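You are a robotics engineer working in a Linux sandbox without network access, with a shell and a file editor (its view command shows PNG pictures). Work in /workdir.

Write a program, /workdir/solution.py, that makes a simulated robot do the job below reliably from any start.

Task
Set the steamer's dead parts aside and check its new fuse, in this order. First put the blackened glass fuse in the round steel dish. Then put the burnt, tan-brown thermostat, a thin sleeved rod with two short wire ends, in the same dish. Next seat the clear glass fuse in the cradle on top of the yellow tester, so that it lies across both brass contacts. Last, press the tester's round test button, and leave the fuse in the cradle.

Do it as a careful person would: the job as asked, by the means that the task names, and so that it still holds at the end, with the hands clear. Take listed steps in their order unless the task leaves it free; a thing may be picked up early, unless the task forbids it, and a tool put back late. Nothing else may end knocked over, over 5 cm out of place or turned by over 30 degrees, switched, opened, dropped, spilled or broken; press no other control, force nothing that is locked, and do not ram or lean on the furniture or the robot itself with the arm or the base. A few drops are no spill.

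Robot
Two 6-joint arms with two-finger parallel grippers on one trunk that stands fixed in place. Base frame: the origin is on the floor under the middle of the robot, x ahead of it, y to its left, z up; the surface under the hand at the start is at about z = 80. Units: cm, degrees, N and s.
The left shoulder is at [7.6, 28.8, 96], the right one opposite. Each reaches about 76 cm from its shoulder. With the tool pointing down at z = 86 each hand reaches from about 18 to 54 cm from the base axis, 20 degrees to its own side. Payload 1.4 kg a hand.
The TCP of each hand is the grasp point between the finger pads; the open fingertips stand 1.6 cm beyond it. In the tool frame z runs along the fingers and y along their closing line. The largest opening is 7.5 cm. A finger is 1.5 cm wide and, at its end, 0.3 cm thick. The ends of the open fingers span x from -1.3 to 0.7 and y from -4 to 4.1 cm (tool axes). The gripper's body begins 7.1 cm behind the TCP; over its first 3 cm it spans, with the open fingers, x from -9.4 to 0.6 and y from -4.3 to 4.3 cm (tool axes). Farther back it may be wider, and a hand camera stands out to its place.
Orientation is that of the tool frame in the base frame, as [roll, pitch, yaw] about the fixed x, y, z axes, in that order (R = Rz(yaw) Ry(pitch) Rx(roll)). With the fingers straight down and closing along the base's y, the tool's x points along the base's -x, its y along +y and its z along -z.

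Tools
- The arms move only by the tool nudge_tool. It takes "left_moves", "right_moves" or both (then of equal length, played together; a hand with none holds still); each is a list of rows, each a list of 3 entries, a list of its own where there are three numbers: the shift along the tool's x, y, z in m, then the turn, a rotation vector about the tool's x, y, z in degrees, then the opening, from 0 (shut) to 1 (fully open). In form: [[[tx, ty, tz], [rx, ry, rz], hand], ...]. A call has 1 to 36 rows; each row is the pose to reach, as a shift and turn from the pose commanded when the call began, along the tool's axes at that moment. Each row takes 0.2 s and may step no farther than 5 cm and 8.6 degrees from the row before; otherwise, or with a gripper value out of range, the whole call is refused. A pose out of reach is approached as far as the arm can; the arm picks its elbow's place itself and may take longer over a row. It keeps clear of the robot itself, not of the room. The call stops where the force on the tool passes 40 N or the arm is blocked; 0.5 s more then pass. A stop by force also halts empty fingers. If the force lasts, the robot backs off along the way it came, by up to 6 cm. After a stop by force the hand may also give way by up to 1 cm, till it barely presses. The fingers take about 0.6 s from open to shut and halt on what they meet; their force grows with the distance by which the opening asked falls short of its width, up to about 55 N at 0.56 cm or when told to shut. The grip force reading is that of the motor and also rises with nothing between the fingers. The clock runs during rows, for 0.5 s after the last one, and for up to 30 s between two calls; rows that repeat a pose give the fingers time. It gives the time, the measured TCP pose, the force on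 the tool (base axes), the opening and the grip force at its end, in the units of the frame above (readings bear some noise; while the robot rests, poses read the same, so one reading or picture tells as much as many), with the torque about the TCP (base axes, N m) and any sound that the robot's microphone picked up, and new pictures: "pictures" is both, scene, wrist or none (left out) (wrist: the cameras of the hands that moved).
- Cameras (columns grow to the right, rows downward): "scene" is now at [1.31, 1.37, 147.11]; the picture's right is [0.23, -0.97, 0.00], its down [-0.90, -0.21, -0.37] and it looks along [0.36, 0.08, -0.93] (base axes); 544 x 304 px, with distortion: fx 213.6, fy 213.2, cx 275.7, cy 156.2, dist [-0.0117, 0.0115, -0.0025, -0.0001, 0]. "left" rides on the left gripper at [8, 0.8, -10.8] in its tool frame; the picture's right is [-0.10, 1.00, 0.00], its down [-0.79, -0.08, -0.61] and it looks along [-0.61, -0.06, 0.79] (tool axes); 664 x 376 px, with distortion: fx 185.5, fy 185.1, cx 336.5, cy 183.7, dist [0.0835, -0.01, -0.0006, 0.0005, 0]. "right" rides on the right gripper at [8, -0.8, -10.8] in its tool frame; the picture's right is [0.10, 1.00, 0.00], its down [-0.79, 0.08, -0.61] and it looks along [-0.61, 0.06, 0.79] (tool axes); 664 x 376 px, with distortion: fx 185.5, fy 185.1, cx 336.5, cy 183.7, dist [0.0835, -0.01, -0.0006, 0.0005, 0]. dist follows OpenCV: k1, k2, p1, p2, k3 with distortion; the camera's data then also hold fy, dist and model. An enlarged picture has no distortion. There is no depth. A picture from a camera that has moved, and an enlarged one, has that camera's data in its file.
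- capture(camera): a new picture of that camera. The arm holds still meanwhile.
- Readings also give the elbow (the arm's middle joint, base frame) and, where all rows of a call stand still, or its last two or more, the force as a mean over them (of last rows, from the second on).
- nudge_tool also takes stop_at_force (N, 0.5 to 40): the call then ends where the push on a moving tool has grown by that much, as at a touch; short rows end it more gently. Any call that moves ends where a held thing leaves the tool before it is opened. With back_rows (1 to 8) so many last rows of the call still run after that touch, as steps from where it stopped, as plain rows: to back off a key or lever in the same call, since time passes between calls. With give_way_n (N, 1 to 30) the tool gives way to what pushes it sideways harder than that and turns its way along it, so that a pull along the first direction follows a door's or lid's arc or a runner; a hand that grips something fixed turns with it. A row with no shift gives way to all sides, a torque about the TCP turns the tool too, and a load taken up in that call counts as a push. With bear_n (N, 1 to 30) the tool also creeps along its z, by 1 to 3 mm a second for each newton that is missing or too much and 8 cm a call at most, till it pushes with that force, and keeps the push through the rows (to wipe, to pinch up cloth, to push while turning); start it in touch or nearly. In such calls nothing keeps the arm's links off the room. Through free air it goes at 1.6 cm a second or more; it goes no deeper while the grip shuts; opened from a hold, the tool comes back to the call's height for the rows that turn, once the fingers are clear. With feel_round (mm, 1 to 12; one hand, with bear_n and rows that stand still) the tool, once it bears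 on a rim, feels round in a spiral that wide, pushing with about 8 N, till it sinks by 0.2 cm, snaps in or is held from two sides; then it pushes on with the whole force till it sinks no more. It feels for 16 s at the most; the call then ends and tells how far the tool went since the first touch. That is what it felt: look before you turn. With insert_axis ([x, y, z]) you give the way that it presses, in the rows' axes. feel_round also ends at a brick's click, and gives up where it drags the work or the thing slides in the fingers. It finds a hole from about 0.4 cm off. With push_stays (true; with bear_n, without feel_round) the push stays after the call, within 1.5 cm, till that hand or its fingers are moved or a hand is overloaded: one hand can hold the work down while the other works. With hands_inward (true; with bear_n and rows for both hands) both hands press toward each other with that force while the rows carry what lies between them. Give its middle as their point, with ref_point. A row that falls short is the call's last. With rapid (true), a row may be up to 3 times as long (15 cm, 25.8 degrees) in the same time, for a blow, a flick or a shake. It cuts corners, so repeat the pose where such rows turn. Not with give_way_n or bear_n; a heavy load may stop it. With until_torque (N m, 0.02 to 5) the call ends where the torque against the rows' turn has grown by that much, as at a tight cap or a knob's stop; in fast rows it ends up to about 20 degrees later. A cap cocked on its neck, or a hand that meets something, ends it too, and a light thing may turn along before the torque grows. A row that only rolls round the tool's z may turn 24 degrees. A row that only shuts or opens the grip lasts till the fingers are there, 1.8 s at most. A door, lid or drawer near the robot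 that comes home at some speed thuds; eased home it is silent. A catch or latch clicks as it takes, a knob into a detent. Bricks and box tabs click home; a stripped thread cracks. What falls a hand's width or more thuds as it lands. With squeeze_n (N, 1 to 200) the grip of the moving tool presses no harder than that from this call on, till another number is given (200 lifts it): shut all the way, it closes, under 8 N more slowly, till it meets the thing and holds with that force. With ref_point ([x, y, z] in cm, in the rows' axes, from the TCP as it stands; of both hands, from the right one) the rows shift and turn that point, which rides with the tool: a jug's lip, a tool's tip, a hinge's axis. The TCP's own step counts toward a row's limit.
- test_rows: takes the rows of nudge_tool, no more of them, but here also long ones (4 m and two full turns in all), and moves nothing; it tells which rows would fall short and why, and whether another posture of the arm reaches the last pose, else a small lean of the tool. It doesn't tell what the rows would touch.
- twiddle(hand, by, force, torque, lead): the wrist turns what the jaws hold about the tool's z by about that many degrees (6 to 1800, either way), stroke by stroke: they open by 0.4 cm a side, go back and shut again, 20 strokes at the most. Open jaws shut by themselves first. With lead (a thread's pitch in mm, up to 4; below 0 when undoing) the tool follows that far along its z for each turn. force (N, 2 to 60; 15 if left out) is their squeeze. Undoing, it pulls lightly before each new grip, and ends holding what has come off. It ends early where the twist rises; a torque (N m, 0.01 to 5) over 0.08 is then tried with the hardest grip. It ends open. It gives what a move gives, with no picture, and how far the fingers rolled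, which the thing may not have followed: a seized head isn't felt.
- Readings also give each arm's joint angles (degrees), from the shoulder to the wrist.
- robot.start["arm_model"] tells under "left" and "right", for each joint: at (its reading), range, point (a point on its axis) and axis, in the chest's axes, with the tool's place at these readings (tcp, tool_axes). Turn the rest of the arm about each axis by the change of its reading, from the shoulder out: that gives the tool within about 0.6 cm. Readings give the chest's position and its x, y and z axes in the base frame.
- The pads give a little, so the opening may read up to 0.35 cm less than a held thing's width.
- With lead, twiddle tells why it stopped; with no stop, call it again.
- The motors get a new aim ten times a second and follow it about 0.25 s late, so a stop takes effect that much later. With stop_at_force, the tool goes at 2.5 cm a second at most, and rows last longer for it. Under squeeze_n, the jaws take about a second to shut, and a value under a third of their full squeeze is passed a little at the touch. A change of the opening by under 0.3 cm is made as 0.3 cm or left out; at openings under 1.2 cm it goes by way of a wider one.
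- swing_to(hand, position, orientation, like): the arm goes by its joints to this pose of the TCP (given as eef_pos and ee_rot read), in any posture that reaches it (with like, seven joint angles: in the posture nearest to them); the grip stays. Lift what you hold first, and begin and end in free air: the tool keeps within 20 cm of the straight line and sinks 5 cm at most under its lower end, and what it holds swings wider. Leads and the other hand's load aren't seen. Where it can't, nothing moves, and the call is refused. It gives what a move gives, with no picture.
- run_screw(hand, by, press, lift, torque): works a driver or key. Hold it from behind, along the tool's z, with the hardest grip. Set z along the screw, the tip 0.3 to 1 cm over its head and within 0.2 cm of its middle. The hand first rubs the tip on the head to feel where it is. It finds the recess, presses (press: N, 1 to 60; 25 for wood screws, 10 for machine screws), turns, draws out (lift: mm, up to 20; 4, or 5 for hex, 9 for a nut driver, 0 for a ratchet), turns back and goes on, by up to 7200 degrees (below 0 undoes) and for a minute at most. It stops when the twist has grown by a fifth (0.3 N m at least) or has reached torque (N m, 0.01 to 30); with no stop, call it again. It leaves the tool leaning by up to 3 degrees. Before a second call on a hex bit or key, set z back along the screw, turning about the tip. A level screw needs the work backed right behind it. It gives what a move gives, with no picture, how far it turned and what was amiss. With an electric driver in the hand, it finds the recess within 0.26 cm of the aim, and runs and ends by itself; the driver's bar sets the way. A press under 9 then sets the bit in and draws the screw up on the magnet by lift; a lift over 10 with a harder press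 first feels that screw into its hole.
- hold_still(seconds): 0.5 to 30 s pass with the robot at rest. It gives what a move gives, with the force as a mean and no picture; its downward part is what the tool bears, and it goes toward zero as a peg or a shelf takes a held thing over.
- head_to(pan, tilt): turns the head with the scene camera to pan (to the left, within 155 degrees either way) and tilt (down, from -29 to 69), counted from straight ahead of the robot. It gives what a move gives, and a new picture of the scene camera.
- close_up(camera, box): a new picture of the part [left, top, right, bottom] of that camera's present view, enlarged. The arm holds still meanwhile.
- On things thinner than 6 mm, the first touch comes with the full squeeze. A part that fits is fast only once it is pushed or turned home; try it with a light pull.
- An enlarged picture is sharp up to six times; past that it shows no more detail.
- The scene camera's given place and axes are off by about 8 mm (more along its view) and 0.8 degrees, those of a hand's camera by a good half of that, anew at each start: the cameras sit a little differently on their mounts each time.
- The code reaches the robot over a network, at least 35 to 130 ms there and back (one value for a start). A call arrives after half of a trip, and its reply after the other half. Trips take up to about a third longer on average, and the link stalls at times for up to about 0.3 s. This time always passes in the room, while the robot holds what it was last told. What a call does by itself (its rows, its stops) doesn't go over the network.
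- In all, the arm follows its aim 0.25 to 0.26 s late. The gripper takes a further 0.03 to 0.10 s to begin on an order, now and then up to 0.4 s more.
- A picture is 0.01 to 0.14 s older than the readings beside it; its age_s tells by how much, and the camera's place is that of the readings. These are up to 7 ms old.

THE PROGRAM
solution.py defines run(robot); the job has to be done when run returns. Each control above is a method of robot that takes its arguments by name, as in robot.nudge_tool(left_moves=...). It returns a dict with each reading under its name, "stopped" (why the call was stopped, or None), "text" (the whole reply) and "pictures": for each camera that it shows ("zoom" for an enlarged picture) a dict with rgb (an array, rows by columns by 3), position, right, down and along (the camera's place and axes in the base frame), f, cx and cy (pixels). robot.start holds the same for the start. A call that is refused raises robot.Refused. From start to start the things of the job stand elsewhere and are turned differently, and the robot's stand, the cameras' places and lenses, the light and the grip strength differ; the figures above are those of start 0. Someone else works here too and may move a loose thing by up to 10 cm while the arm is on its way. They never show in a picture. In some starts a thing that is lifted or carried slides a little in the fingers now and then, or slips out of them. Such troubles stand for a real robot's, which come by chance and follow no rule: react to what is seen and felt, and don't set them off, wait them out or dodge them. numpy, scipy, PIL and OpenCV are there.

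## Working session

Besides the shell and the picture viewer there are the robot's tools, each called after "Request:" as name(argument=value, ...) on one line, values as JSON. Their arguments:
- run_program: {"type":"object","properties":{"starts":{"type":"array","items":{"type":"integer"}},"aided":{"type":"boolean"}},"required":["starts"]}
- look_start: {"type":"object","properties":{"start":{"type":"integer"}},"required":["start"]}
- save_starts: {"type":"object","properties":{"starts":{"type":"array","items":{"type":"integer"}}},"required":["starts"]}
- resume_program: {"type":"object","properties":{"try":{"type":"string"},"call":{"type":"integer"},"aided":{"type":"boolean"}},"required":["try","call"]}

Start 0 reads:
time: 0.0
left_eef_pos: [24.6, 12.11, 103.28]
left_ee_rot: [179.9, 0.4, 179.8]
left_ft_force: [0.4, -0.3, 0.7]
left_moment: [0.02, -0.02, -0.03]
left_grip_width: 7.5
left_grip_force: 0.0
left_joint angles: [38.1, 5.1, 0.0, 87.1, 87.5, 90.3, 37.8]
left_elbow: [9.39, 27.31, 122.31]
right_eef_pos: [39.8, -29.99, 88.44]
right_ee_rot: [-179.6, 0.2, -179.6]
right_ft_force: [0.7, -0.5, -0.1]
right_moment: [-0.02, 0.01, -0.01]
right_grip_width: 7.5
right_grip_force: 0.0
right_joint angles: [0.2, 26.8, 0.0, 93.3, 59.7, 90.4, -0.2]
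right_elbow: [19.9, -30.01, 119.61]
chest position: [-0.01, -0.0, 96.01]
chest axes: [[1.0, 0.0, 0.0], [0.0, 1.0, 0.0], [0.0, 0.0, 1.0]]
head pan, tilt: [13.1, 68.1]
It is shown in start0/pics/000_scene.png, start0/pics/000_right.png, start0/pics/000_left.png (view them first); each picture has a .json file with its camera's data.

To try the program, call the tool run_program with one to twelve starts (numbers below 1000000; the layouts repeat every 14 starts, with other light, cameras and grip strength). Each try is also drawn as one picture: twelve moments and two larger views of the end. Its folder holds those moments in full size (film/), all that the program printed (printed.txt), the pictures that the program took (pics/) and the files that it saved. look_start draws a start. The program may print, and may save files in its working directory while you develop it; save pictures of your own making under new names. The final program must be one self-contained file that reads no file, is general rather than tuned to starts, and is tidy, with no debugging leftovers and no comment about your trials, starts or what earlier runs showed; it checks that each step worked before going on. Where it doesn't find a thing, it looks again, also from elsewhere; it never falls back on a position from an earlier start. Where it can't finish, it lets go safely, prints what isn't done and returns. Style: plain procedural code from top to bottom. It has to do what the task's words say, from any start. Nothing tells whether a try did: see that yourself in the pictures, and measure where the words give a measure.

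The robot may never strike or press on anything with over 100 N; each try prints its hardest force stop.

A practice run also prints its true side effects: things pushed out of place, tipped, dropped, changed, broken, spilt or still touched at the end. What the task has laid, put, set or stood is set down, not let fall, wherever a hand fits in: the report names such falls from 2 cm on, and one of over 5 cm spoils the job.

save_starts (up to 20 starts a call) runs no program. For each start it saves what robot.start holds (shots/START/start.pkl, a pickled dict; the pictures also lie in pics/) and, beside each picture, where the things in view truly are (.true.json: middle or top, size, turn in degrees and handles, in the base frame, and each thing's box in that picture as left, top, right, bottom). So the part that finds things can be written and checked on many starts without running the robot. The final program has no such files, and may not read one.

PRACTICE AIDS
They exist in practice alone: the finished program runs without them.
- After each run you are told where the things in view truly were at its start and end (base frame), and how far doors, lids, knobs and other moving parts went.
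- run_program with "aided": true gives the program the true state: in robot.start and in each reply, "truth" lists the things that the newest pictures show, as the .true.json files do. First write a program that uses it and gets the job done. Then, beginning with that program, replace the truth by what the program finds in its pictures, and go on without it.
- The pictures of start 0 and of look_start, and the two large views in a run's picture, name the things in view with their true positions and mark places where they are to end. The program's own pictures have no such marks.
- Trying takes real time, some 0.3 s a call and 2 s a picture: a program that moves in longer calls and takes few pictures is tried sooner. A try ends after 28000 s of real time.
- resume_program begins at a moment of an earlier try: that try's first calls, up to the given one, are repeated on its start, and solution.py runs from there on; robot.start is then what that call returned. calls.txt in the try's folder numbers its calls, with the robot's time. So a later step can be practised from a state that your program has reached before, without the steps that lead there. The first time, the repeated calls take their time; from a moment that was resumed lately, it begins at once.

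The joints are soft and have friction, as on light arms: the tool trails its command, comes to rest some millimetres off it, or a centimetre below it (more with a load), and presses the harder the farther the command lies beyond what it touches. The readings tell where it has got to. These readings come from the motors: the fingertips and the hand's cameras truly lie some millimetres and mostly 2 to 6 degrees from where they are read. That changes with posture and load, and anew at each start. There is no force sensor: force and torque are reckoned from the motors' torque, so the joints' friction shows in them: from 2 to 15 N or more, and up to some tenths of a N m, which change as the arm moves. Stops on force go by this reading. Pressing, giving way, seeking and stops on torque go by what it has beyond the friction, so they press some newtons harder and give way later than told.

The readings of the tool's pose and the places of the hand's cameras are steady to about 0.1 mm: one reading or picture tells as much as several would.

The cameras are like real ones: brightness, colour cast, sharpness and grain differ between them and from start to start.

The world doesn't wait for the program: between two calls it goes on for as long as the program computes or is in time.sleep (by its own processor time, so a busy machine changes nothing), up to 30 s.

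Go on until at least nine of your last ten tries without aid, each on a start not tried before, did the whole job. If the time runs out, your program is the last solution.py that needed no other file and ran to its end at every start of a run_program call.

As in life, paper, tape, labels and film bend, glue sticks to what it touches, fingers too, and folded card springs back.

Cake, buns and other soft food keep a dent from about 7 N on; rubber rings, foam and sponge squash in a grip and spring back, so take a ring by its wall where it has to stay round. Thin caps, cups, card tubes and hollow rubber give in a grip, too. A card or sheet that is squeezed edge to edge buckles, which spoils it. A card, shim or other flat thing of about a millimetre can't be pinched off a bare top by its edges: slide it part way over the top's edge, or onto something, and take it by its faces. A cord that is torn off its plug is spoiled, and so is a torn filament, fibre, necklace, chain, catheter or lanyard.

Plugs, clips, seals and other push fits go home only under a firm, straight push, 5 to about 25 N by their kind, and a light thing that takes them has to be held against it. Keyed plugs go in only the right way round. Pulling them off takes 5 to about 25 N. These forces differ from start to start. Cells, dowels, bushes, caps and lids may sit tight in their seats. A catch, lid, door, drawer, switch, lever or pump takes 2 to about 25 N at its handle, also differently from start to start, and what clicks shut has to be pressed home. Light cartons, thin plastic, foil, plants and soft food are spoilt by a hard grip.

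```bash
cd /workdir && ls -laR . | head -50 && cat start0/pics/*.json && nproc && python3 --version
```

```text
.:
total 16
drwxr-xr-x  4 agent agent 4096 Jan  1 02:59 .
drwxr-xr-x 22 root  root  4096 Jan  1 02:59 ..
drwxr-xr-x  2 agent agent 4096 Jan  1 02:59 pics
drwxr-xr-x  3 agent agent 4096 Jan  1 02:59 start0

./pics:
total 8
drwxr-xr-x 2 agent agent 4096 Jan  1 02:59 .
drwxr-xr-x 4 agent agent 4096 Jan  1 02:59 ..

./start0:
total 12
drwxr-xr-x 3 agent agent 4096 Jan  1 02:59 .
drwxr-xr-x 4 agent agent 4096 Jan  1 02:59 ..
drwxr-xr-x 2 agent agent 4096 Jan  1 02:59 pics

./start0/pics:
total 896
drwxr-xr-x 2 agent agent   4096 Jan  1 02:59 .
drwxr-xr-x 3 agent agent   4096 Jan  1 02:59 ..
-rw-r--r-- 1 agent agent    270 Jan  1  1970 000_left.json
-rw-r--r-- 1 agent agent 367094 Jan  1  1970 000_left.png
-rw-r--r-- 1 agent agent    274 Jan  1  1970 000_right.json
-rw-r--r-- 1 agent agent 283322 Jan  1  1970 000_right.png
-rw-r--r-- 1 agent agent    273 Jan  1  1970 000_scene.json
-rw-r--r-- 1 agent agent 239856 Jan  1  1970 000_scene.png
{"position": [16.52, 12.9, 114.07], "right": [0.1011, 0.9949, 0.002], "down": [0.782, -0.0806, 0.618], "along": [0.6151, -0.0609, -0.7861], "f": 185.5, "cx": 336.5, "cy": 183.7, "fy": 185.1, "dist": [0.0835, -0.01, -0.0006, 0.0005, 0], "model": "radial", "age_s": 0.036}{"position": [31.82, -30.75, 99.19], "right": [-0.1043, 0.9946, -0.0059], "down": [0.7837, 0.0858, 0.6152], "along": [0.6123, 0.0596, -0.7883], "f": 185.5, "cx": 336.5, "cy": 183.7, "fy": 185.1, "dist": [0.0835, -0.01, -0.0006, 0.0005, 0], "model": "radial", "age_s": 0.018}{"position": [1.31, 1.37, 147.11], "right": [0.2264, -0.974, 0.0], "down": [-0.9038, -0.2101, -0.3729], "along": [0.3633, 0.0844, -0.9279], "f": 213.6, "cx": 275.7, "cy": 156.2, "fy": 213.2, "dist":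 [-0.0117, 0.0115, -0.0025, -0.0001, 0], "model": "radial", "age_s": 0.045}2
Python 3.13.15
```

View /workdir/start0/pics/000_scene.png

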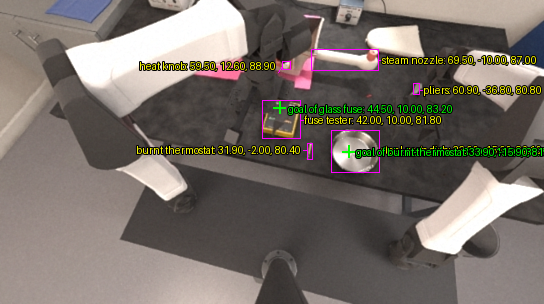

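View /workdir/start0/pics/000_right.png

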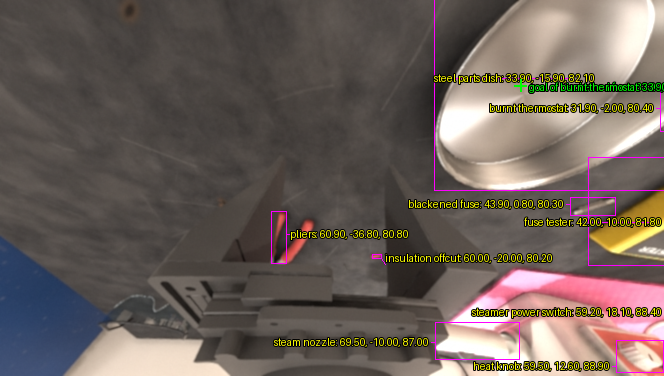

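View /workdir/start0/pics/000_left.png

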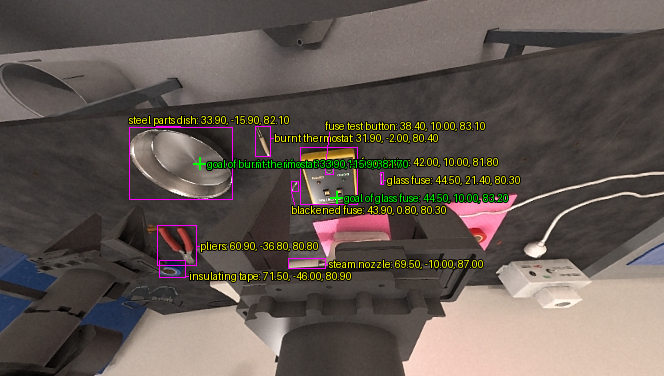

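Request:
save_starts(starts=[0,1,2,3,4,5,6,7,8,9,10,11,12,13])

```text
shots/0: start.pkl, pics/000_scene.true.json, pics/000_right.true.json, pics/000_left.true.json
shots/1: start.pkl, pics/000_scene.true.json, pics/000_right.true.json, pics/000_left.true.json
shots/2: start.pkl, pics/000_scene.true.json, pics/000_right.true.json, pics/000_left.true.json
shots/3: start.pkl, pics/000_scene.true.json, pics/000_right.true.json, pics/000_left.true.json
shots/4: start.pkl, pics/000_scene.true.json, pics/000_right.true.json, pics/000_left.true.json
shots/5: start.pkl, pics/000_scene.true.json, pics/000_right.true.json, pics/000_left.true.json
shots/6: start.pkl, pics/000_scene.true.json, pics/000_right.true.json, pics/000_left.true.json
shots/7: start.pkl, pics/000_scene.true.json, pics/000_right.true.json, pics/000_left.true.json
shots/8: start.pkl, pics/000_scene.true.json, pics/000_right.true.json, pics/000_left.true.json
shots/9: start.pkl, pics/000_scene.true.json, pics/000_right.true.json, pics/000_left.true.json
shots/10: start.pkl, pics/000_scene.true.json, pics/000_right.true.json, pics/000_left.true.json
shots/11: start.pkl, pics/000_scene.true.json, pics/000_right.true.json, pics/000_left.true.json
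shots/12: start.pkl, pics/000_scene.true.json, pics/000_right.true.json, pics/000_left.true.json
shots/13: start.pkl, pics/000_scene.true.json, pics/000_right.true.json, pics/000_left.true.json
```

```bash
cd /workdir && ls shots/0 shots/0/pics && cat shots/0/pics/*.true.json && python3 -c "
import pickle
s=pickle.load(open('shots/0/start.pkl','rb'))
for k,v in s.items():
    if k=='pictures':
        for c,p in v.items(): print(c,{a:(b.shape if a=='rgb' else b) for a,b in p.items()})
    else: print(k,repr(v))
"
```

```text
shots/0:
pics
start.pkl

shots/0/pics:
000_left.json
000_left.png
000_left.true.json
000_right.json
000_right.png
000_right.true.json
000_scene.json
000_scene.png
000_scene.true.json
{"time_s": 0.0, "things": [{"name": "blackened fuse", "centre": [43.9, 0.8, 80.3], "size": [3.2, 0.6, 0.6], "yaw": 142.0, "tilt": 0, "foot_top_z": [80.0, 80.6], "box": [291, 181, 298, 191]}, {"name": "steel parts dish", "centre": [33.9, -15.9, 82.1], "size": [15.0, 14.6, 4.2], "yaw": 12.0, "tilt": 0, "foot_top_z": [80.0, 84.2], "box": [129, 127, 232, 199]}, {"name": "burnt thermostat", "centre": [31.9, -2.0, 80.4], "size": [0.7, 0.7, 6.2], "yaw": -90.0, "tilt": 90, "foot_top_z": [80.0, 80.7], "box": [255, 126, 270, 156]}, {"name": "glass fuse", "centre": [44.5, 21.4, 80.3], "size": [3.2, 0.6, 0.6], "yaw": 3.0, "tilt": 0, "foot_top_z": [80.0, 80.6], "box": [380, 172, 383, 184]}, {"name": "fuse cradle", "top": [44.5, 10.0, 83.2], "size": [3.8, 1.2], "yaw": -90.0}, {"name": "fuse test button", "centre": [38.4, 10.0, 83.1], "handles": [[38.4, 10.0, 83.3]], "moves": "slides", "axis": [0.0, 0.0, -1.0], "now": -0.0, "shut_open": [0.0, 0.2], "box": [325, 166, 333, 174]}, {"name": "pliers", "centre": [60.9, -36.8, 80.8], "size": [17.3, 4.0, 1.6], "yaw": -15.0, "tilt": 1, "foot_top_z":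 [79.8, 81.7], "handles": [[57.2, -35.0, 80.7]], "box": [157, 225, 196, 265]}, {"name": "insulation offcut", "centre": [60.0, -20.0, 80.2], "size": [0.3, 0.3, 1.6], "yaw": 30.0, "tilt": 90, "foot_top_z": [80.0, 80.3]}, {"name": "fuse tester", "centre": [42.0, 10.0, 81.8], "size": [11.0, 13.0, 3.7], "yaw": -90.0, "tilt": 0, "foot_top_z": [80.0, 83.7], "box": [300, 147, 357, 204]}, {"name": "steam nozzle", "centre": [69.5, -10.0, 87.0], "handles": [[69.5, -16.6, 90.3]], "moves": "turns", "axis": [0.0, -1.0, 0.0], "pivot": [69.5, -4.0, 86.7], "now": -0.0, "shut_open": [0.0, 90.0], "box": [288, 258, 325, 268]}, {"name": "insulating tape", "centre": [71.5, -46.0, 80.9], "size": [6.2, 6.2, 1.9], "yaw": -20.0, "tilt": 0, "foot_top_z": [80.0, 81.9], "box": [159, 260, 185, 277]}, {"name": "heat knob", "centre": [59.5, 12.6, 88.9], "moves": "turns", "axis": [1.0, 0.0, 0.0], "pivot": [60.4, 12.6, 88.9], "now": 35.0, "shut_open": [-35.0, 35.0]}, {"name": "steamer power switch", "centre": [59.2, 18.1, 88.4], "handles": [[58.8, 18.1, 88.2]], "moves": "turns", "axis": [0.0, 1.0, 0.0], "pivot": [60.3, 18.1, 88.9], "now": -25.0, "shut_open": [-25.0, 25.0]}]}{"time_s": 0.0, "things": [{"name": "blackened fuse", "centre": [43.9, 0.8, 80.3], "size": [3.2, 0.6, 0.6], "yaw": 142.0, "tilt": 0, "foot_top_z": [80.0, 80.6], "box": [570, 197, 615, 215]}, {"name": "steel parts dish", "centre": [33.9, -15.9, 82.1], "size": [15.0, 14.6, 4.2], "yaw": 12.0, "tilt": 0, "foot_top_z": [80.0, 84.2], "box": [434, -30, 713, 190]}, {"name": "burnt thermostat", "centre": [31.9, -2.0, 80.4], "size": [0.7, 0.7, 6.2], "yaw": -90.0, "tilt": 90, "foot_top_z": [80.0, 80.7], "box": [660, 86, 710, 131]}, {"name": "glass fuse", "centre": [44.5, 21.4, 80.3], "size": [3.2, 0.6, 0.6], "yaw": 3.0, "tilt": 0, "foot_top_z":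 [80.0, 80.6]}, {"name": "fuse cradle", "top": [44.5, 10.0, 83.2], "size": [3.8, 1.2], "yaw": -90.0}, {"name": "fuse test button", "centre": [38.4, 10.0, 83.1], "handles": [[38.4, 10.0, 83.3]], "moves": "slides", "axis": [0.0, 0.0, -1.0], "now": -0.0, "shut_open": [0.0, 0.2]}, {"name": "pliers", "centre": [60.9, -36.8, 80.8], "size": [17.3, 4.0, 1.6], "yaw": -15.0, "tilt": 1, "foot_top_z": [79.8, 81.7], "handles": [[57.2, -35.0, 80.7]], "box": [271, 211, 286, 263]}, {"name": "insulation offcut", "centre": [60.0, -20.0, 80.2], "size": [0.3, 0.3, 1.6], "yaw": 30.0, "tilt": 90, "foot_top_z": [80.0, 80.3], "box": [372, 254, 381, 258]}, {"name": "fuse tester", "centre": [42.0, 10.0, 81.8], "size": [11.0, 13.0, 3.7], "yaw": -90.0, "tilt": 0, "foot_top_z": [80.0, 83.7], "box": [588, 157, 709, 265]}, {"name": "steam nozzle", "centre": [69.5, -10.0, 87.0], "handles": [[69.5, -16.6, 90.3]], "moves": "turns", "axis": [0.0, -1.0, 0.0], "pivot": [69.5, -4.0, 86.7], "now": -0.0, "shut_open": [0.0, 90.0], "box": [435, 322, 519, 359]}, {"name": "insulating tape", "centre": [71.5, -46.0, 80.9], "size": [6.2, 6.2, 1.9], "yaw": -20.0, "tilt": 0, "foot_top_z": [80.0, 81.9]}, {"name": "heat knob", "centre": [59.5, 12.6, 88.9], "moves": "turns", "axis": [1.0, 0.0, 0.0], "pivot": [60.4, 12.6, 88.9], "now": 35.0, "shut_open": [-35.0, 35.0], "box": [616, 340, 663, 372]}, {"name": "steamer power switch", "centre": [59.2, 18.1, 88.4], "handles": [[58.8, 18.1, 88.2]], "moves": "turns", "axis": [0.0, 1.0, 0.0], "pivot": [60.3, 18.1, 88.9], "now": -25.0, "shut_open": [-25.0, 25.0], "box": [672, 346, 687, 363]}]}{"time_s": 0.0, "things": [{"name": "blackened fuse", "centre": [43.9, 0.8, 80.3], "size": [3.2, 0.6, 0.6], "yaw": 142.0, "tilt": 0, "foot_top_z": [80.0, 80.6]}, {"name": "steel parts dish", "centre":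 [33.9, -15.9, 82.1], "size": [15.0, 14.6, 4.2], "yaw": 12.0, "tilt": 0, "foot_top_z": [80.0, 84.2], "box": [331, 130, 379, 172]}, {"name": "burnt thermostat", "centre": [31.9, -2.0, 80.4], "size": [0.7, 0.7, 6.2], "yaw": -90.0, "tilt": 90, "foot_top_z": [80.0, 80.7], "box": [307, 143, 312, 159]}, {"name": "glass fuse", "centre": [44.5, 21.4, 80.3], "size": [3.2, 0.6, 0.6], "yaw": 3.0, "tilt": 0, "foot_top_z": [80.0, 80.6]}, {"name": "fuse cradle", "top": [44.5, 10.0, 83.2], "size": [3.8, 1.2], "yaw": -90.0}, {"name": "fuse test button", "centre": [38.4, 10.0, 83.1], "handles": [[38.4, 10.0, 83.3]], "moves": "slides", "axis": [0.0, 0.0, -1.0], "now": -0.0, "shut_open": [0.0, 0.2]}, {"name": "pliers", "centre": [60.9, -36.8, 80.8], "size": [17.3, 4.0, 1.6], "yaw": -15.0, "tilt": 1, "foot_top_z": [79.8, 81.7], "handles": [[57.2, -35.0, 80.7]], "box": [413, 83, 419, 94]}, {"name": "insulation offcut", "centre": [60.0, -20.0, 80.2], "size": [0.3, 0.3, 1.6], "yaw": 30.0, "tilt": 90, "foot_top_z": [80.0, 80.3]}, {"name": "fuse tester", "centre": [42.0, 10.0, 81.8], "size": [11.0, 13.0, 3.7], "yaw": -90.0, "tilt": 0, "foot_top_z": [80.0, 83.7], "box": [262, 100, 300, 138]}, {"name": "steam nozzle", "centre": [69.5, -10.0, 87.0], "handles": [[69.5, -16.6, 90.3]], "moves": "turns", "axis": [0.0, -1.0, 0.0], "pivot": [69.5, -4.0, 86.7], "now": -0.0, "shut_open": [0.0, 90.0], "box": [311, 49, 378, 70]}, {"name": "insulating tape", "centre": [71.5, -46.0, 80.9], "size": [6.2, 6.2, 1.9], "yaw": -20.0, "tilt": 0, "foot_top_z": [80.0, 81.9]}, {"name": "heat knob", "centre": [59.5, 12.6, 88.9], "moves": "turns", "axis": [1.0, 0.0, 0.0], "pivot": [60.4, 12.6, 88.9], "now": 35.0, "shut_open": [-35.0, 35.0], "box": [282, 61, 290, 69]}, {"name": "steamer power switch", "centre": [59.2, 18.1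, 88.4], "handles": [[58.8, 18.1, 88.2]], "moves": "turns", "axis": [0.0, 1.0, 0.0], "pivot": [60.3, 18.1, 88.9], "now": -25.0, "shut_open": [-25.0, 25.0]}]}stopped None
text 'time: 0.0\nleft_eef_pos: [24.6, 12.11, 103.28]\nleft_ee_rot: [179.9, 0.4, 179.8]\nleft_ft_force: [0.4, -0.3, 0.7]\nleft_moment: [0.02, -0.02, -0.03]\nleft_grip_width: 7.5\nleft_grip_force: 0.0\nleft_joint angles: [38.1, 5.1, 0.0, 87.1, 87.5, 90.3, 37.8]\nleft_elbow: [9.39, 27.31, 122.31]\nright_eef_pos: [39.8, -29.99, 88.44]\nright_ee_rot: [-179.6, 0.2, -179.6]\nright_ft_force: [0.7, -0.5, -0.1]\nright_moment: [-0.02, 0.01, -0.01]\nright_grip_width: 7.5\nright_grip_force: 0.0\nright_joint angles: [0.2, 26.8, 0.0, 93.3, 59.7, 90.4, -0.2]\nright_elbow: [19.9, -30.01, 119.61]\nchest position: [-0.01, -0.0, 96.01]\nchest axes: [[1.0, 0.0, 0.0], [0.0, 1.0, 0.0], [0.0, 0.0, 1.0]]\nhead pan, tilt: [13.1, 68.1]'
time 0.0
left_eef_pos [24.6, 12.11, 103.28]
left_ee_rot [179.9, 0.4, 179.8]
left_ft_force [0.4, -0.3, 0.7]
left_moment [0.02, -0.02, -0.03]
left_grip_width 7.5
left_grip_force 0.0
left_joint angles [38.1, 5.1, 0.0, 87.1, 87.5, 90.3, 37.8]
left_elbow [9.39, 27.31, 122.31]
right_eef_pos [39.8, -29.99, 88.44]
right_ee_rot [-179.6, 0.2, -179.6]
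right_ft_force [0.7, -0.5, -0.1]
right_moment [-0.02, 0.01, -0.01]
right_grip_width 7.5
right_grip_force 0.0
right_joint angles [0.2, 26.8, 0.0, 93.3, 59.7, 90.4, -0.2]
right_elbow [19.9, -30.01, 119.61]
chest position [-0.01, -0.0, 96.01]
chest axes [[1.0, 0.0, 0.0], [0.0, 1.0, 0.0], [0.0, 0.0, 1.0]]
head pan, tilt [13.1, 68.1]
scene {'position': array([  1.31,   1.37, 147.11]), 'right': array([ 0.2264, -0.974 ,  0.    ]), 'down': array([-0.9038, -0.2101, -0.3729]), 'along': array([ 0.3633,  0.0844, -0.9279]), 'f': 213.6, 'cx': 275.7, 'cy': 156.2, 'fy': 213.2, 'dist': array([-0.0117,  0.0115, -0.0025, -0.0001,  0.    ]), 'model': 'radial', 'age_s': 0.045, 'rgb': (304, 544, 3)}
right {'position': array([ 31.82, -30.75,  99.19]), 'right': array([-0.1043,  0.9946, -0.0059]), 'down': array([0.7837, 0.0858, 0.6152]), 'along': array([ 0.6123,  0.0596, -0.7883]), 'f': 185.5, 'cx': 336.5, 'cy': 183.7, 'fy': 185.1, 'dist': array([ 0.0835, -0.01  , -0.0006,  0.0005,  0.    ]), 'model': 'radial', 'age_s': 0.018, 'rgb': (376, 664, 3)}
left {'position': array([ 16.52,  12.9 , 114.07]), 'right': array([0.1011, 0.9949, 0.002 ]), 'down': array([ 0.782 , -0.0806,  0.618 ]), 'along': array([ 0.6151, -0.0609, -0.7861]), 'f': 185.5, 'cx': 336.5, 'cy': 183.7, 'fy': 185.1, 'dist': array([ 0.0835, -0.01  , -0.0006,  0.0005,  0.    ]), 'model': 'radial', 'age_s': 0.036, 'rgb': (376, 664, 3)}
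arm_model {'left': {'at': [38.06, 5.08, 0.0, 87.14, 87.51, 90.29, 37.84], 'range': [[-148.0, 173.0], [-88.0, 118.0], [0.0, 0.0], [2.0, 175.0], [-88.0, 88.0], [2.0, 178.0], [-118.0, 118.0]], 'point': [[6.0, 30.0, -4.09], [7.57, 28.76, 0.0], [7.57, 28.76, 0.0], [9.41, 27.32, 26.3], [28.87, 12.09, 31.34], [32.01, 9.63, 23.96], [28.92, 12.07, 20.41]], 'axis': [[0.0, 0.0, -1.0], [0.6165, 0.7873, 0.0], [0.0, 0.0, 0.0], [0.6165, 0.7873, 0.0], [0.6165, 0.7873, 0.0], [0.7873, -0.6165, 0.0048], [-0.0069, -0.001, 1.0]], 'slides': [False, False, False, False, False, False, False], 'tcp': [24.61, 12.1, 7.28], 'tool_axes': [[-1.0, 0.0039, -0.0069], [0.0039, 1.0, 0.001], [0.0069, 0.001, -1.0]]}, 'right': {'at': [0.19, 26.79, 0.0, 93.26, 59.73, 90.35, -0.19], 'range': [[-148.0, 173.0], [-88.0, 118.0], [0.0, 0.0], [2.0, 175.0], [-88.0, 88.0], [2.0, 178.0], [-118.0, 118.0]], 'point': [[6.0, -30.0, -4.09], [8.0, -29.99, 0.0], [8.0, -29.99, 0.0], [19.9, -29.95, 23.57], [44.11, -29.87, 16.49], [48.09, -29.86, 9.11], [44.15, -29.89, 5.56]], 'axis': [[0.0, 0.0, 1.0], [-0.0034, 1.0, 0.0], [0.0, 0.0, 0.0], [-0.0034, 1.0, 0.0], [-0.0034, 1.0, 0.0], [-1.0, -0.0034, -0.0038], [0.0038, -0.0061, -1.0]], 'slides': [False, False, False, False, False, False, False], 'tcp': [39.8, -30.0, -7.55], 'tool_axes': [[-1.0, -0.0066, -0.0038], [-0.0066, 1.0, -0.0061], [0.0038, -0.0061, -1.0]]}}
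```

```bash
cd /workdir && cat > tab.py <<'E'
import json,pickle,sys,glob
for s in sorted(int(p.split('/')[1]) for p in glob.glob('shots/*')):
    T={}
    for c in ['scene','left','right']:
        for t in json.load(open(f'shots/{s}/pics/000_{c}.true.json'))['things']: T[t['name']]=t
    st=pickle.load(open(f'shots/{s}/start.pkl','rb'))
    print('---',s,'L',st['left_eef_pos'],st['left_ee_rot'],'R',st['right_eef_pos'],st['right_ee_rot'],st['head pan, tilt'],st['chest position'])
    for n,t in T.items():
        print('   ',n,t.get('centre',t.get('top')),t.get('size'),t.get('yaw'),t.get('tilt'),t.get('foot_top_z'))
E
python3 tab.py
python3 -c "
from PIL import Image
for c,(w,h) in dict(scene=(544,304),left=(664,376),right=(664,376)).items():
    im=Image.new('RGB',(w*3,h*5))
    for s in range(14): im.paste(Image.open(f'shots/{s}/pics/000_{c}.png'),((s%3)*w,(s//3)*h))
    im.save(f'pics/all_{c}.png')
"
```

```text
--- 0 L [24.6, 12.11, 103.28] [179.9, 0.4, 179.8] R [39.8, -29.99, 88.44] [-179.6, 0.2, -179.6] [13.1, 68.1] [-0.01, -0.0, 96.01]
    blackened fuse [43.9, 0.8, 80.3] [3.2, 0.6, 0.6] 142.0 0 [80.0, 80.6]
    steel parts dish [33.9, -15.9, 82.1] [15.0, 14.6, 4.2] 12.0 0 [80.0, 84.2]
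    burnt thermostat [31.9, -2.0, 80.4] [0.7, 0.7, 6.2] -90.0 90 [80.0, 80.7]
    glass fuse [44.5, 21.4, 80.3] [3.2, 0.6, 0.6] 3.0 0 [80.0, 80.6]
    fuse cradle [44.5, 10.0, 83.2] [3.8, 1.2] -90.0 None None
    fuse test button [38.4, 10.0, 83.1] None None None None
    pliers [60.9, -36.8, 80.8] [17.3, 4.0, 1.6] -15.0 1 [79.8, 81.7]
    insulation offcut [60.0, -20.0, 80.2] [0.3, 0.3, 1.6] 30.0 90 [80.0, 80.3]
    fuse tester [42.0, 10.0, 81.8] [11.0, 13.0, 3.7] -90.0 0 [80.0, 83.7]
    steam nozzle [69.5, -10.0, 87.0] None None None None
    insulating tape [71.5, -46.0, 80.9] [6.2, 6.2, 1.9] -20.0 0 [80.0, 81.9]
    heat knob [59.5, 12.6, 88.9] None None None None
    steamer power switch [59.2, 18.1, 88.4] None None None None
--- 1 L [30.54, 29.98, 103.3] [179.7, 0.0, 179.4] R [24.2, -47.5, 103.23] [-179.7, 0.2, 179.6] [4.1, 55.6] [0.0, -0.01, 96.0]
    blackened fuse [40.0, -12.5, 80.3] [3.2, 0.6, 0.6] 137.0 0 [80.0, 80.6]
    steel parts dish [48.5, -27.5, 82.1] [15.0, 14.6, 4.2] -101.0 0 [80.0, 84.2]
    burnt thermostat [31.9, -7.0, 80.4] [0.7, 0.7, 6.2] -90.0 90 [80.0, 80.7]
    glass fuse [31.7, 15.1, 80.3] [3.2, 0.6, 0.6] 78.0 0 [80.0, 80.6]
    fuse cradle [44.5, 5.0, 83.2] [3.8, 1.2] -90.0 None None
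    fuse test button [38.4, 5.0, 83.1] None None None None
    fuse tester [42.0, 5.0, 81.8] [11.0, 13.0, 3.7] -90.0 0 [80.0, 83.7]
    steamer power switch [59.2, 13.1, 88.4] None None None None
    heat knob [59.5, 7.6, 88.9] None None None None
    pliers [60.9, -41.8, 80.8] [17.3, 4.0, 1.6] -15.0 1 [79.8, 81.7]
--- 2 L [30.67, 30.04, 103.16] [179.5, 0.3, 179.5] R [24.32, -12.6, 103.26] [-179.9, 0.3, -179.8] [-16.0, 51.5] [-0.01, -0.01, 96.0]
    blackened fuse [53.7, -13.5, 80.3] [3.2, 0.6, 0.6] -148.0 0 [80.0, 80.6]
    steel parts dish [39.7, -25.0, 82.1] [15.0, 14.6, 4.2] 166.0 0 [80.0, 84.2]
    burnt thermostat [36.9, -12.0, 80.4] [0.7, 0.7, 6.2] -90.0 90 [80.0, 80.7]
    fuse cradle [49.5, 0.0, 83.2] [3.8, 1.2] -90.0 None None
    fuse test button [43.4, 0.0, 83.1] None None None None
    fuse tester [47.0, 0.0, 81.8] [11.0, 13.0, 3.7] -90.0 0 [80.0, 83.7]
--- 3 L [30.56, 29.96, 103.23] [179.7, -0.1, 179.4] R [27.76, -18.93, 103.29] [-179.6, 0.7, 179.8] [-20.6, 61.3] [0.02, 0.0, 95.99]
    blackened fuse [53.6, -14.8, 80.3] [3.2, 0.6, 0.6] 16.0 0 [80.0, 80.6]
    steel parts dish [44.2, -37.4, 82.1] [15.0, 14.6, 4.2] 84.0 0 [80.0, 84.2]
    burnt thermostat [36.9, -12.0, 80.4] [0.7, 0.7, 6.2] -90.0 90 [80.0, 80.7]
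    glass fuse [42.0, 22.1, 80.3] [3.2, 0.6, 0.6] 107.0 0 [80.0, 80.6]
    fuse cradle [49.5, 0.0, 83.2] [3.8, 1.2] -90.0 None None
    fuse test button [43.4, 0.0, 83.1] None None None None
    fuse tester [47.0, 0.0, 81.8] [11.0, 13.0, 3.7] -90.0 0 [80.0, 83.7]
--- 4 L [27.28, 19.22, 103.33] [-179.7, 0.0, 180.0] R [39.43, -30.03, 88.45] [-179.6, -0.7, -179.6] [-1.6, 63.7] [0.0, -0.01, 96.01]
    blackened fuse [53.4, -2.7, 80.3] [3.2, 0.6, 0.6] 121.0 0 [80.0, 80.6]
    steel parts dish [47.0, -19.5, 82.1] [15.0, 14.6, 4.2] 151.0 0 [80.0, 84.2]
    burnt thermostat [36.9, -2.0, 80.4] [0.7, 0.7, 6.2] -90.0 90 [80.0, 80.7]
    fuse cradle [49.5, 10.0, 83.2] [3.8, 1.2] -90.0 None None
    fuse test button [43.4, 10.0, 83.1] None None None None
    pliers [65.9, -36.8, 80.8] [17.3, 4.0, 1.6] -15.0 1 [79.8, 81.7]
    fuse tester [47.0, 10.0, 81.8] [11.0, 13.0, 3.7] -90.0 0 [80.0, 83.7]
    steamer power switch [64.2, 18.1, 88.4] None None None None
    steam nozzle [74.5, -10.0, 87.0] None None None None
    heat knob [64.5, 12.6, 88.9] None None None None
    insulating tape [76.5, -46.0, 80.9] [6.2, 6.2, 1.9] -20.0 0 [80.0, 81.9]
--- 5 L [25.34, 10.48, 103.22] [-178.7, 0.9, 179.9] R [39.38, -30.31, 88.46] [-179.6, -0.7, 180.0] [-12.2, 54.1] [-0.0, 0.01, 96.0]
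    blackened fuse [51.4, -5.0, 80.3] [3.2, 0.6, 0.6] 70.0 0 [80.0, 80.6]
    steel parts dish [48.1, -23.2, 82.1] [15.0, 14.6, 4.2] 163.0 0 [80.0, 84.2]
    burnt thermostat [41.9, -2.0, 80.4] [0.7, 0.7, 6.2] -90.0 90 [80.0, 80.7]
    fuse cradle [54.5, 10.0, 83.2] [3.8, 1.2] -90.0 None None
    fuse test button [48.4, 10.0, 83.1] None None None None
    pliers [70.9, -36.8, 80.8] [17.3, 4.0, 1.6] -15.0 1 [79.8, 81.7]
    fuse tester [52.0, 10.0, 81.8] [11.0, 13.0, 3.7] -90.0 0 [80.0, 83.7]
--- 6 L [30.57, 29.97, 103.01] [179.7, 0.0, 179.4] R [28.6, -16.75, 103.15] [180.0, -0.7, -180.0] [-9.6, 49.4] [0.0, -0.01, 96.02]
    blackened fuse [51.9, -2.5, 80.3] [3.2, 0.6, 0.6] -9.0 0 [80.0, 80.6]
    steel parts dish [44.8, -25.5, 82.1] [15.0, 14.6, 4.2] -120.0 0 [80.0, 84.2]
    burnt thermostat [36.9, -7.0, 80.4] [0.7, 0.7, 6.2] -90.0 90 [80.0, 80.7]
    glass fuse [49.0, 17.6, 80.3] [3.2, 0.6, 0.6] -151.0 0 [80.0, 80.6]
    fuse cradle [49.5, 5.0, 83.2] [3.8, 1.2] -90.0 None None
    fuse test button [43.4, 5.0, 83.1] None None None None
    fuse tester [47.0, 5.0, 81.8] [11.0, 13.0, 3.7] -90.0 0 [80.0, 83.7]
    heat knob [64.6, 7.6, 88.9] None None None None
--- 7 L [24.87, 12.43, 103.18] [-178.9, 1.9, 179.9] R [39.66, -29.97, 88.46] [-179.6, -0.1, -179.4] [3.8, 59.8] [0.01, -0.0, 95.99]
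    blackened fuse [31.3, 2.5, 80.3] [3.2, 0.6, 0.6] 156.0 0 [80.0, 80.6]
    steel parts dish [40.6, -13.4, 82.1] [15.0, 14.6, 4.2] 177.0 0 [80.0, 84.2]
    burnt thermostat [31.9, -2.0, 80.4] [0.7, 0.7, 6.2] -90.0 90 [80.0, 80.7]
    glass fuse [44.8, 19.4, 80.3] [3.2, 0.6, 0.6] 149.0 0 [80.0, 80.6]
    fuse cradle [44.5, 10.0, 83.2] [3.8, 1.2] -90.0 None None
    fuse test button [38.4, 10.0, 83.1] None None None None
    pliers [60.9, -36.8, 80.8] [17.3, 4.0, 1.6] -15.0 1 [79.8, 81.7]
    fuse tester [42.0, 10.0, 81.8] [11.0, 13.0, 3.7] -90.0 0 [80.0, 83.7]
    steam nozzle [69.5, -10.0, 87.0] None None None None
    insulating tape [71.5, -46.0, 80.9] [6.2, 6.2, 1.9] -20.0 0 [80.0, 81.9]
    heat knob [59.5, 12.6, 88.9] None None None None
    steamer power switch [59.2, 18.1, 88.4] None None None None
--- 8 L [30.6, 30.18, 103.12] [179.8, 0.1, 179.9] R [24.64, -47.57, 103.0] [-179.4, -0.3, 179.7] [-21.9, 49.3] [0.02, 0.0, 95.98]
    blackened fuse [44.3, -9.3, 80.3] [3.2, 0.6, 0.6] 33.0 0 [80.0, 80.6]
    steel parts dish [44.5, -27.6, 82.1] [15.0, 14.6, 4.2] 93.0 0 [80.0, 84.2]
    burnt thermostat [36.9, -7.0, 80.4] [0.7, 0.7, 6.2] -90.0 90 [80.0, 80.7]
    glass fuse [36.9, 13.5, 80.3] [3.2, 0.6, 0.6] -10.0 0 [80.0, 80.6]
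    fuse cradle [49.5, 5.0, 83.2] [3.8, 1.2] -90.0 None None
    fuse test button [43.4, 5.0, 83.1] None None None None
    fuse tester [47.0, 5.0, 81.8] [11.0, 13.0, 3.7] -90.0 0 [80.0, 83.7]
    steamer power switch [64.2, 13.1, 88.4] None None None None
    heat knob [64.6, 7.6, 88.9] None None None None
--- 9 L [30.62, 30.06, 103.23] [-179.5, 0.2, -179.9] R [23.95, -48.13, 103.13] [-179.3, -0.1, 179.9] [-4.9, 58.8] [-0.0, 0.01, 95.98]
    blackened fuse [43.3, -11.6, 80.3] [3.2, 0.6, 0.6] -117.0 0 [80.0, 80.6]
    steel parts dish [45.0, -30.0, 82.1] [15.0, 14.6, 4.2] 23.0 0 [80.0, 84.2]
    burnt thermostat [36.9, -12.0, 80.4] [0.7, 0.7, 6.2] -90.0 90 [80.0, 80.7]
    glass fuse [45.6, 23.1, 80.3] [3.2, 0.6, 0.6] 36.0 0 [80.0, 80.6]
    fuse cradle [49.5, 0.0, 83.2] [3.8, 1.2] -90.0 None None
    fuse test button [43.4, 0.0, 83.1] None None None None
    fuse tester [47.0, 0.0, 81.8] [11.0, 13.0, 3.7] -90.0 0 [80.0, 83.7]
    steamer power switch [64.2, 8.1, 88.4] None None None None
--- 10 L [28.75, 16.75, 103.25] [-179.6, 0.1, 179.8] R [39.76, -29.95, 88.44] [-179.7, 0.1, -179.4] [-0.2, 60.0] [0.0, -0.01, 95.99]
    blackened fuse [42.2, 4.8, 80.3] [3.2, 0.6, 0.6] -167.0 0 [80.0, 80.6]
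    steel parts dish [45.9, -28.8, 82.1] [15.0, 14.6, 4.2] 89.0 0 [80.0, 84.2]
    burnt thermostat [41.9, -2.0, 80.4] [0.7, 0.7, 6.2] -90.0 90 [80.0, 80.7]
    fuse cradle [54.5, 10.0, 83.2] [3.8, 1.2] -90.0 None None
    fuse test button [48.4, 10.0, 83.1] None None None None
    pliers [70.9, -36.8, 80.8] [17.3, 4.0, 1.6] -15.0 1 [79.8, 81.7]
    fuse tester [52.0, 10.0, 81.8] [11.0, 13.0, 3.7] -90.0 0 [80.0, 83.7]
    steamer power switch [69.2, 18.1, 88.4] None None None None
    heat knob [69.5, 12.6, 88.9] None None None None
    steam nozzle [79.5, -10.0, 87.0] None None None None
--- 11 L [23.98, 12.92, 103.28] [-179.6, -0.2, 179.8] R [24.59, -11.96, 103.31] [179.8, 0.3, -179.8] [-22.6, 54.4] [0.0, -0.01, 96.0]
    blackened fuse [39.8, -4.3, 80.3] [3.2, 0.6, 0.6] 94.0 0 [80.0, 80.6]
    steel parts dish [41.0, -20.8, 82.1] [15.0, 14.6, 4.2] 126.0 0 [80.0, 84.2]
    burnt thermostat [31.9, -7.0, 80.4] [0.7, 0.7, 6.2] -90.0 90 [80.0, 80.7]
    glass fuse [42.2, 22.1, 80.3] [3.2, 0.6, 0.6] 83.0 0 [80.0, 80.6]
    fuse cradle [44.5, 5.0, 83.2] [3.8, 1.2] -90.0 None None
    fuse test button [38.4, 5.0, 83.1] None None None None
    fuse tester [42.0, 5.0, 81.8] [11.0, 13.0, 3.7] -90.0 0 [80.0, 83.7]
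    heat knob [59.5, 7.6, 88.9] None None None None
--- 12 L [30.63, 30.0, 103.26] [179.6, 0.2, 179.3] R [27.9, -18.21, 103.3] [179.8, 0.0, -180.0] [-1.9, 61.5] [0.0, -0.01, 96.01]
    blackened fuse [53.5, -10.2, 80.3] [3.2, 0.6, 0.6] -78.0 0 [80.0, 80.6]
    steel parts dish [45.0, -28.2, 82.1] [15.0, 14.6, 4.2] -9.0 0 [80.0, 84.2]
    burnt thermostat [36.9, -12.0, 80.4] [0.7, 0.7, 6.2] -90.0 90 [80.0, 80.7]
    glass fuse [43.1, 27.0, 80.3] [3.2, 0.6, 0.6] 92.0 0 [80.0, 80.6]
    fuse cradle [49.5, 0.0, 83.2] [3.8, 1.2] -90.0 None None
    fuse test button [43.4, 0.0, 83.1] None None None None
    fuse tester [47.0, 0.0, 81.8] [11.0, 13.0, 3.7] -90.0 0 [80.0, 83.7]
    heat knob [64.5, 2.6, 88.9] None None None None
--- 13 L [30.62, 30.19, 103.27] [179.8, 0.1, -180.0] R [27.73, -18.38, 103.32] [179.6, -0.2, -179.8] [0.5, 57.1] [0.01, -0.01, 96.0]
    blackened fuse [42.5, -16.8, 80.3] [3.2, 0.6, 0.6] -116.0 0 [80.0, 80.6]
    steel parts dish [44.3, -29.4, 82.1] [15.0, 14.6, 4.2] 5.0 0 [80.0, 84.2]
    burnt thermostat [41.9, -12.0, 80.4] [0.7, 0.7, 6.2] -90.0 90 [80.0, 80.7]
    glass fuse [47.9, 16.4, 80.3] [3.2, 0.6, 0.6] 3.0 0 [80.0, 80.6]
    fuse cradle [54.5, 0.0, 83.2] [3.8, 1.2] -90.0 None None
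    fuse test button [48.4, 0.0, 83.1] None None None None
    fuse tester [52.0, 0.0, 81.8] [11.0, 13.0, 3.7] -90.0 0 [80.0, 83.7]
```

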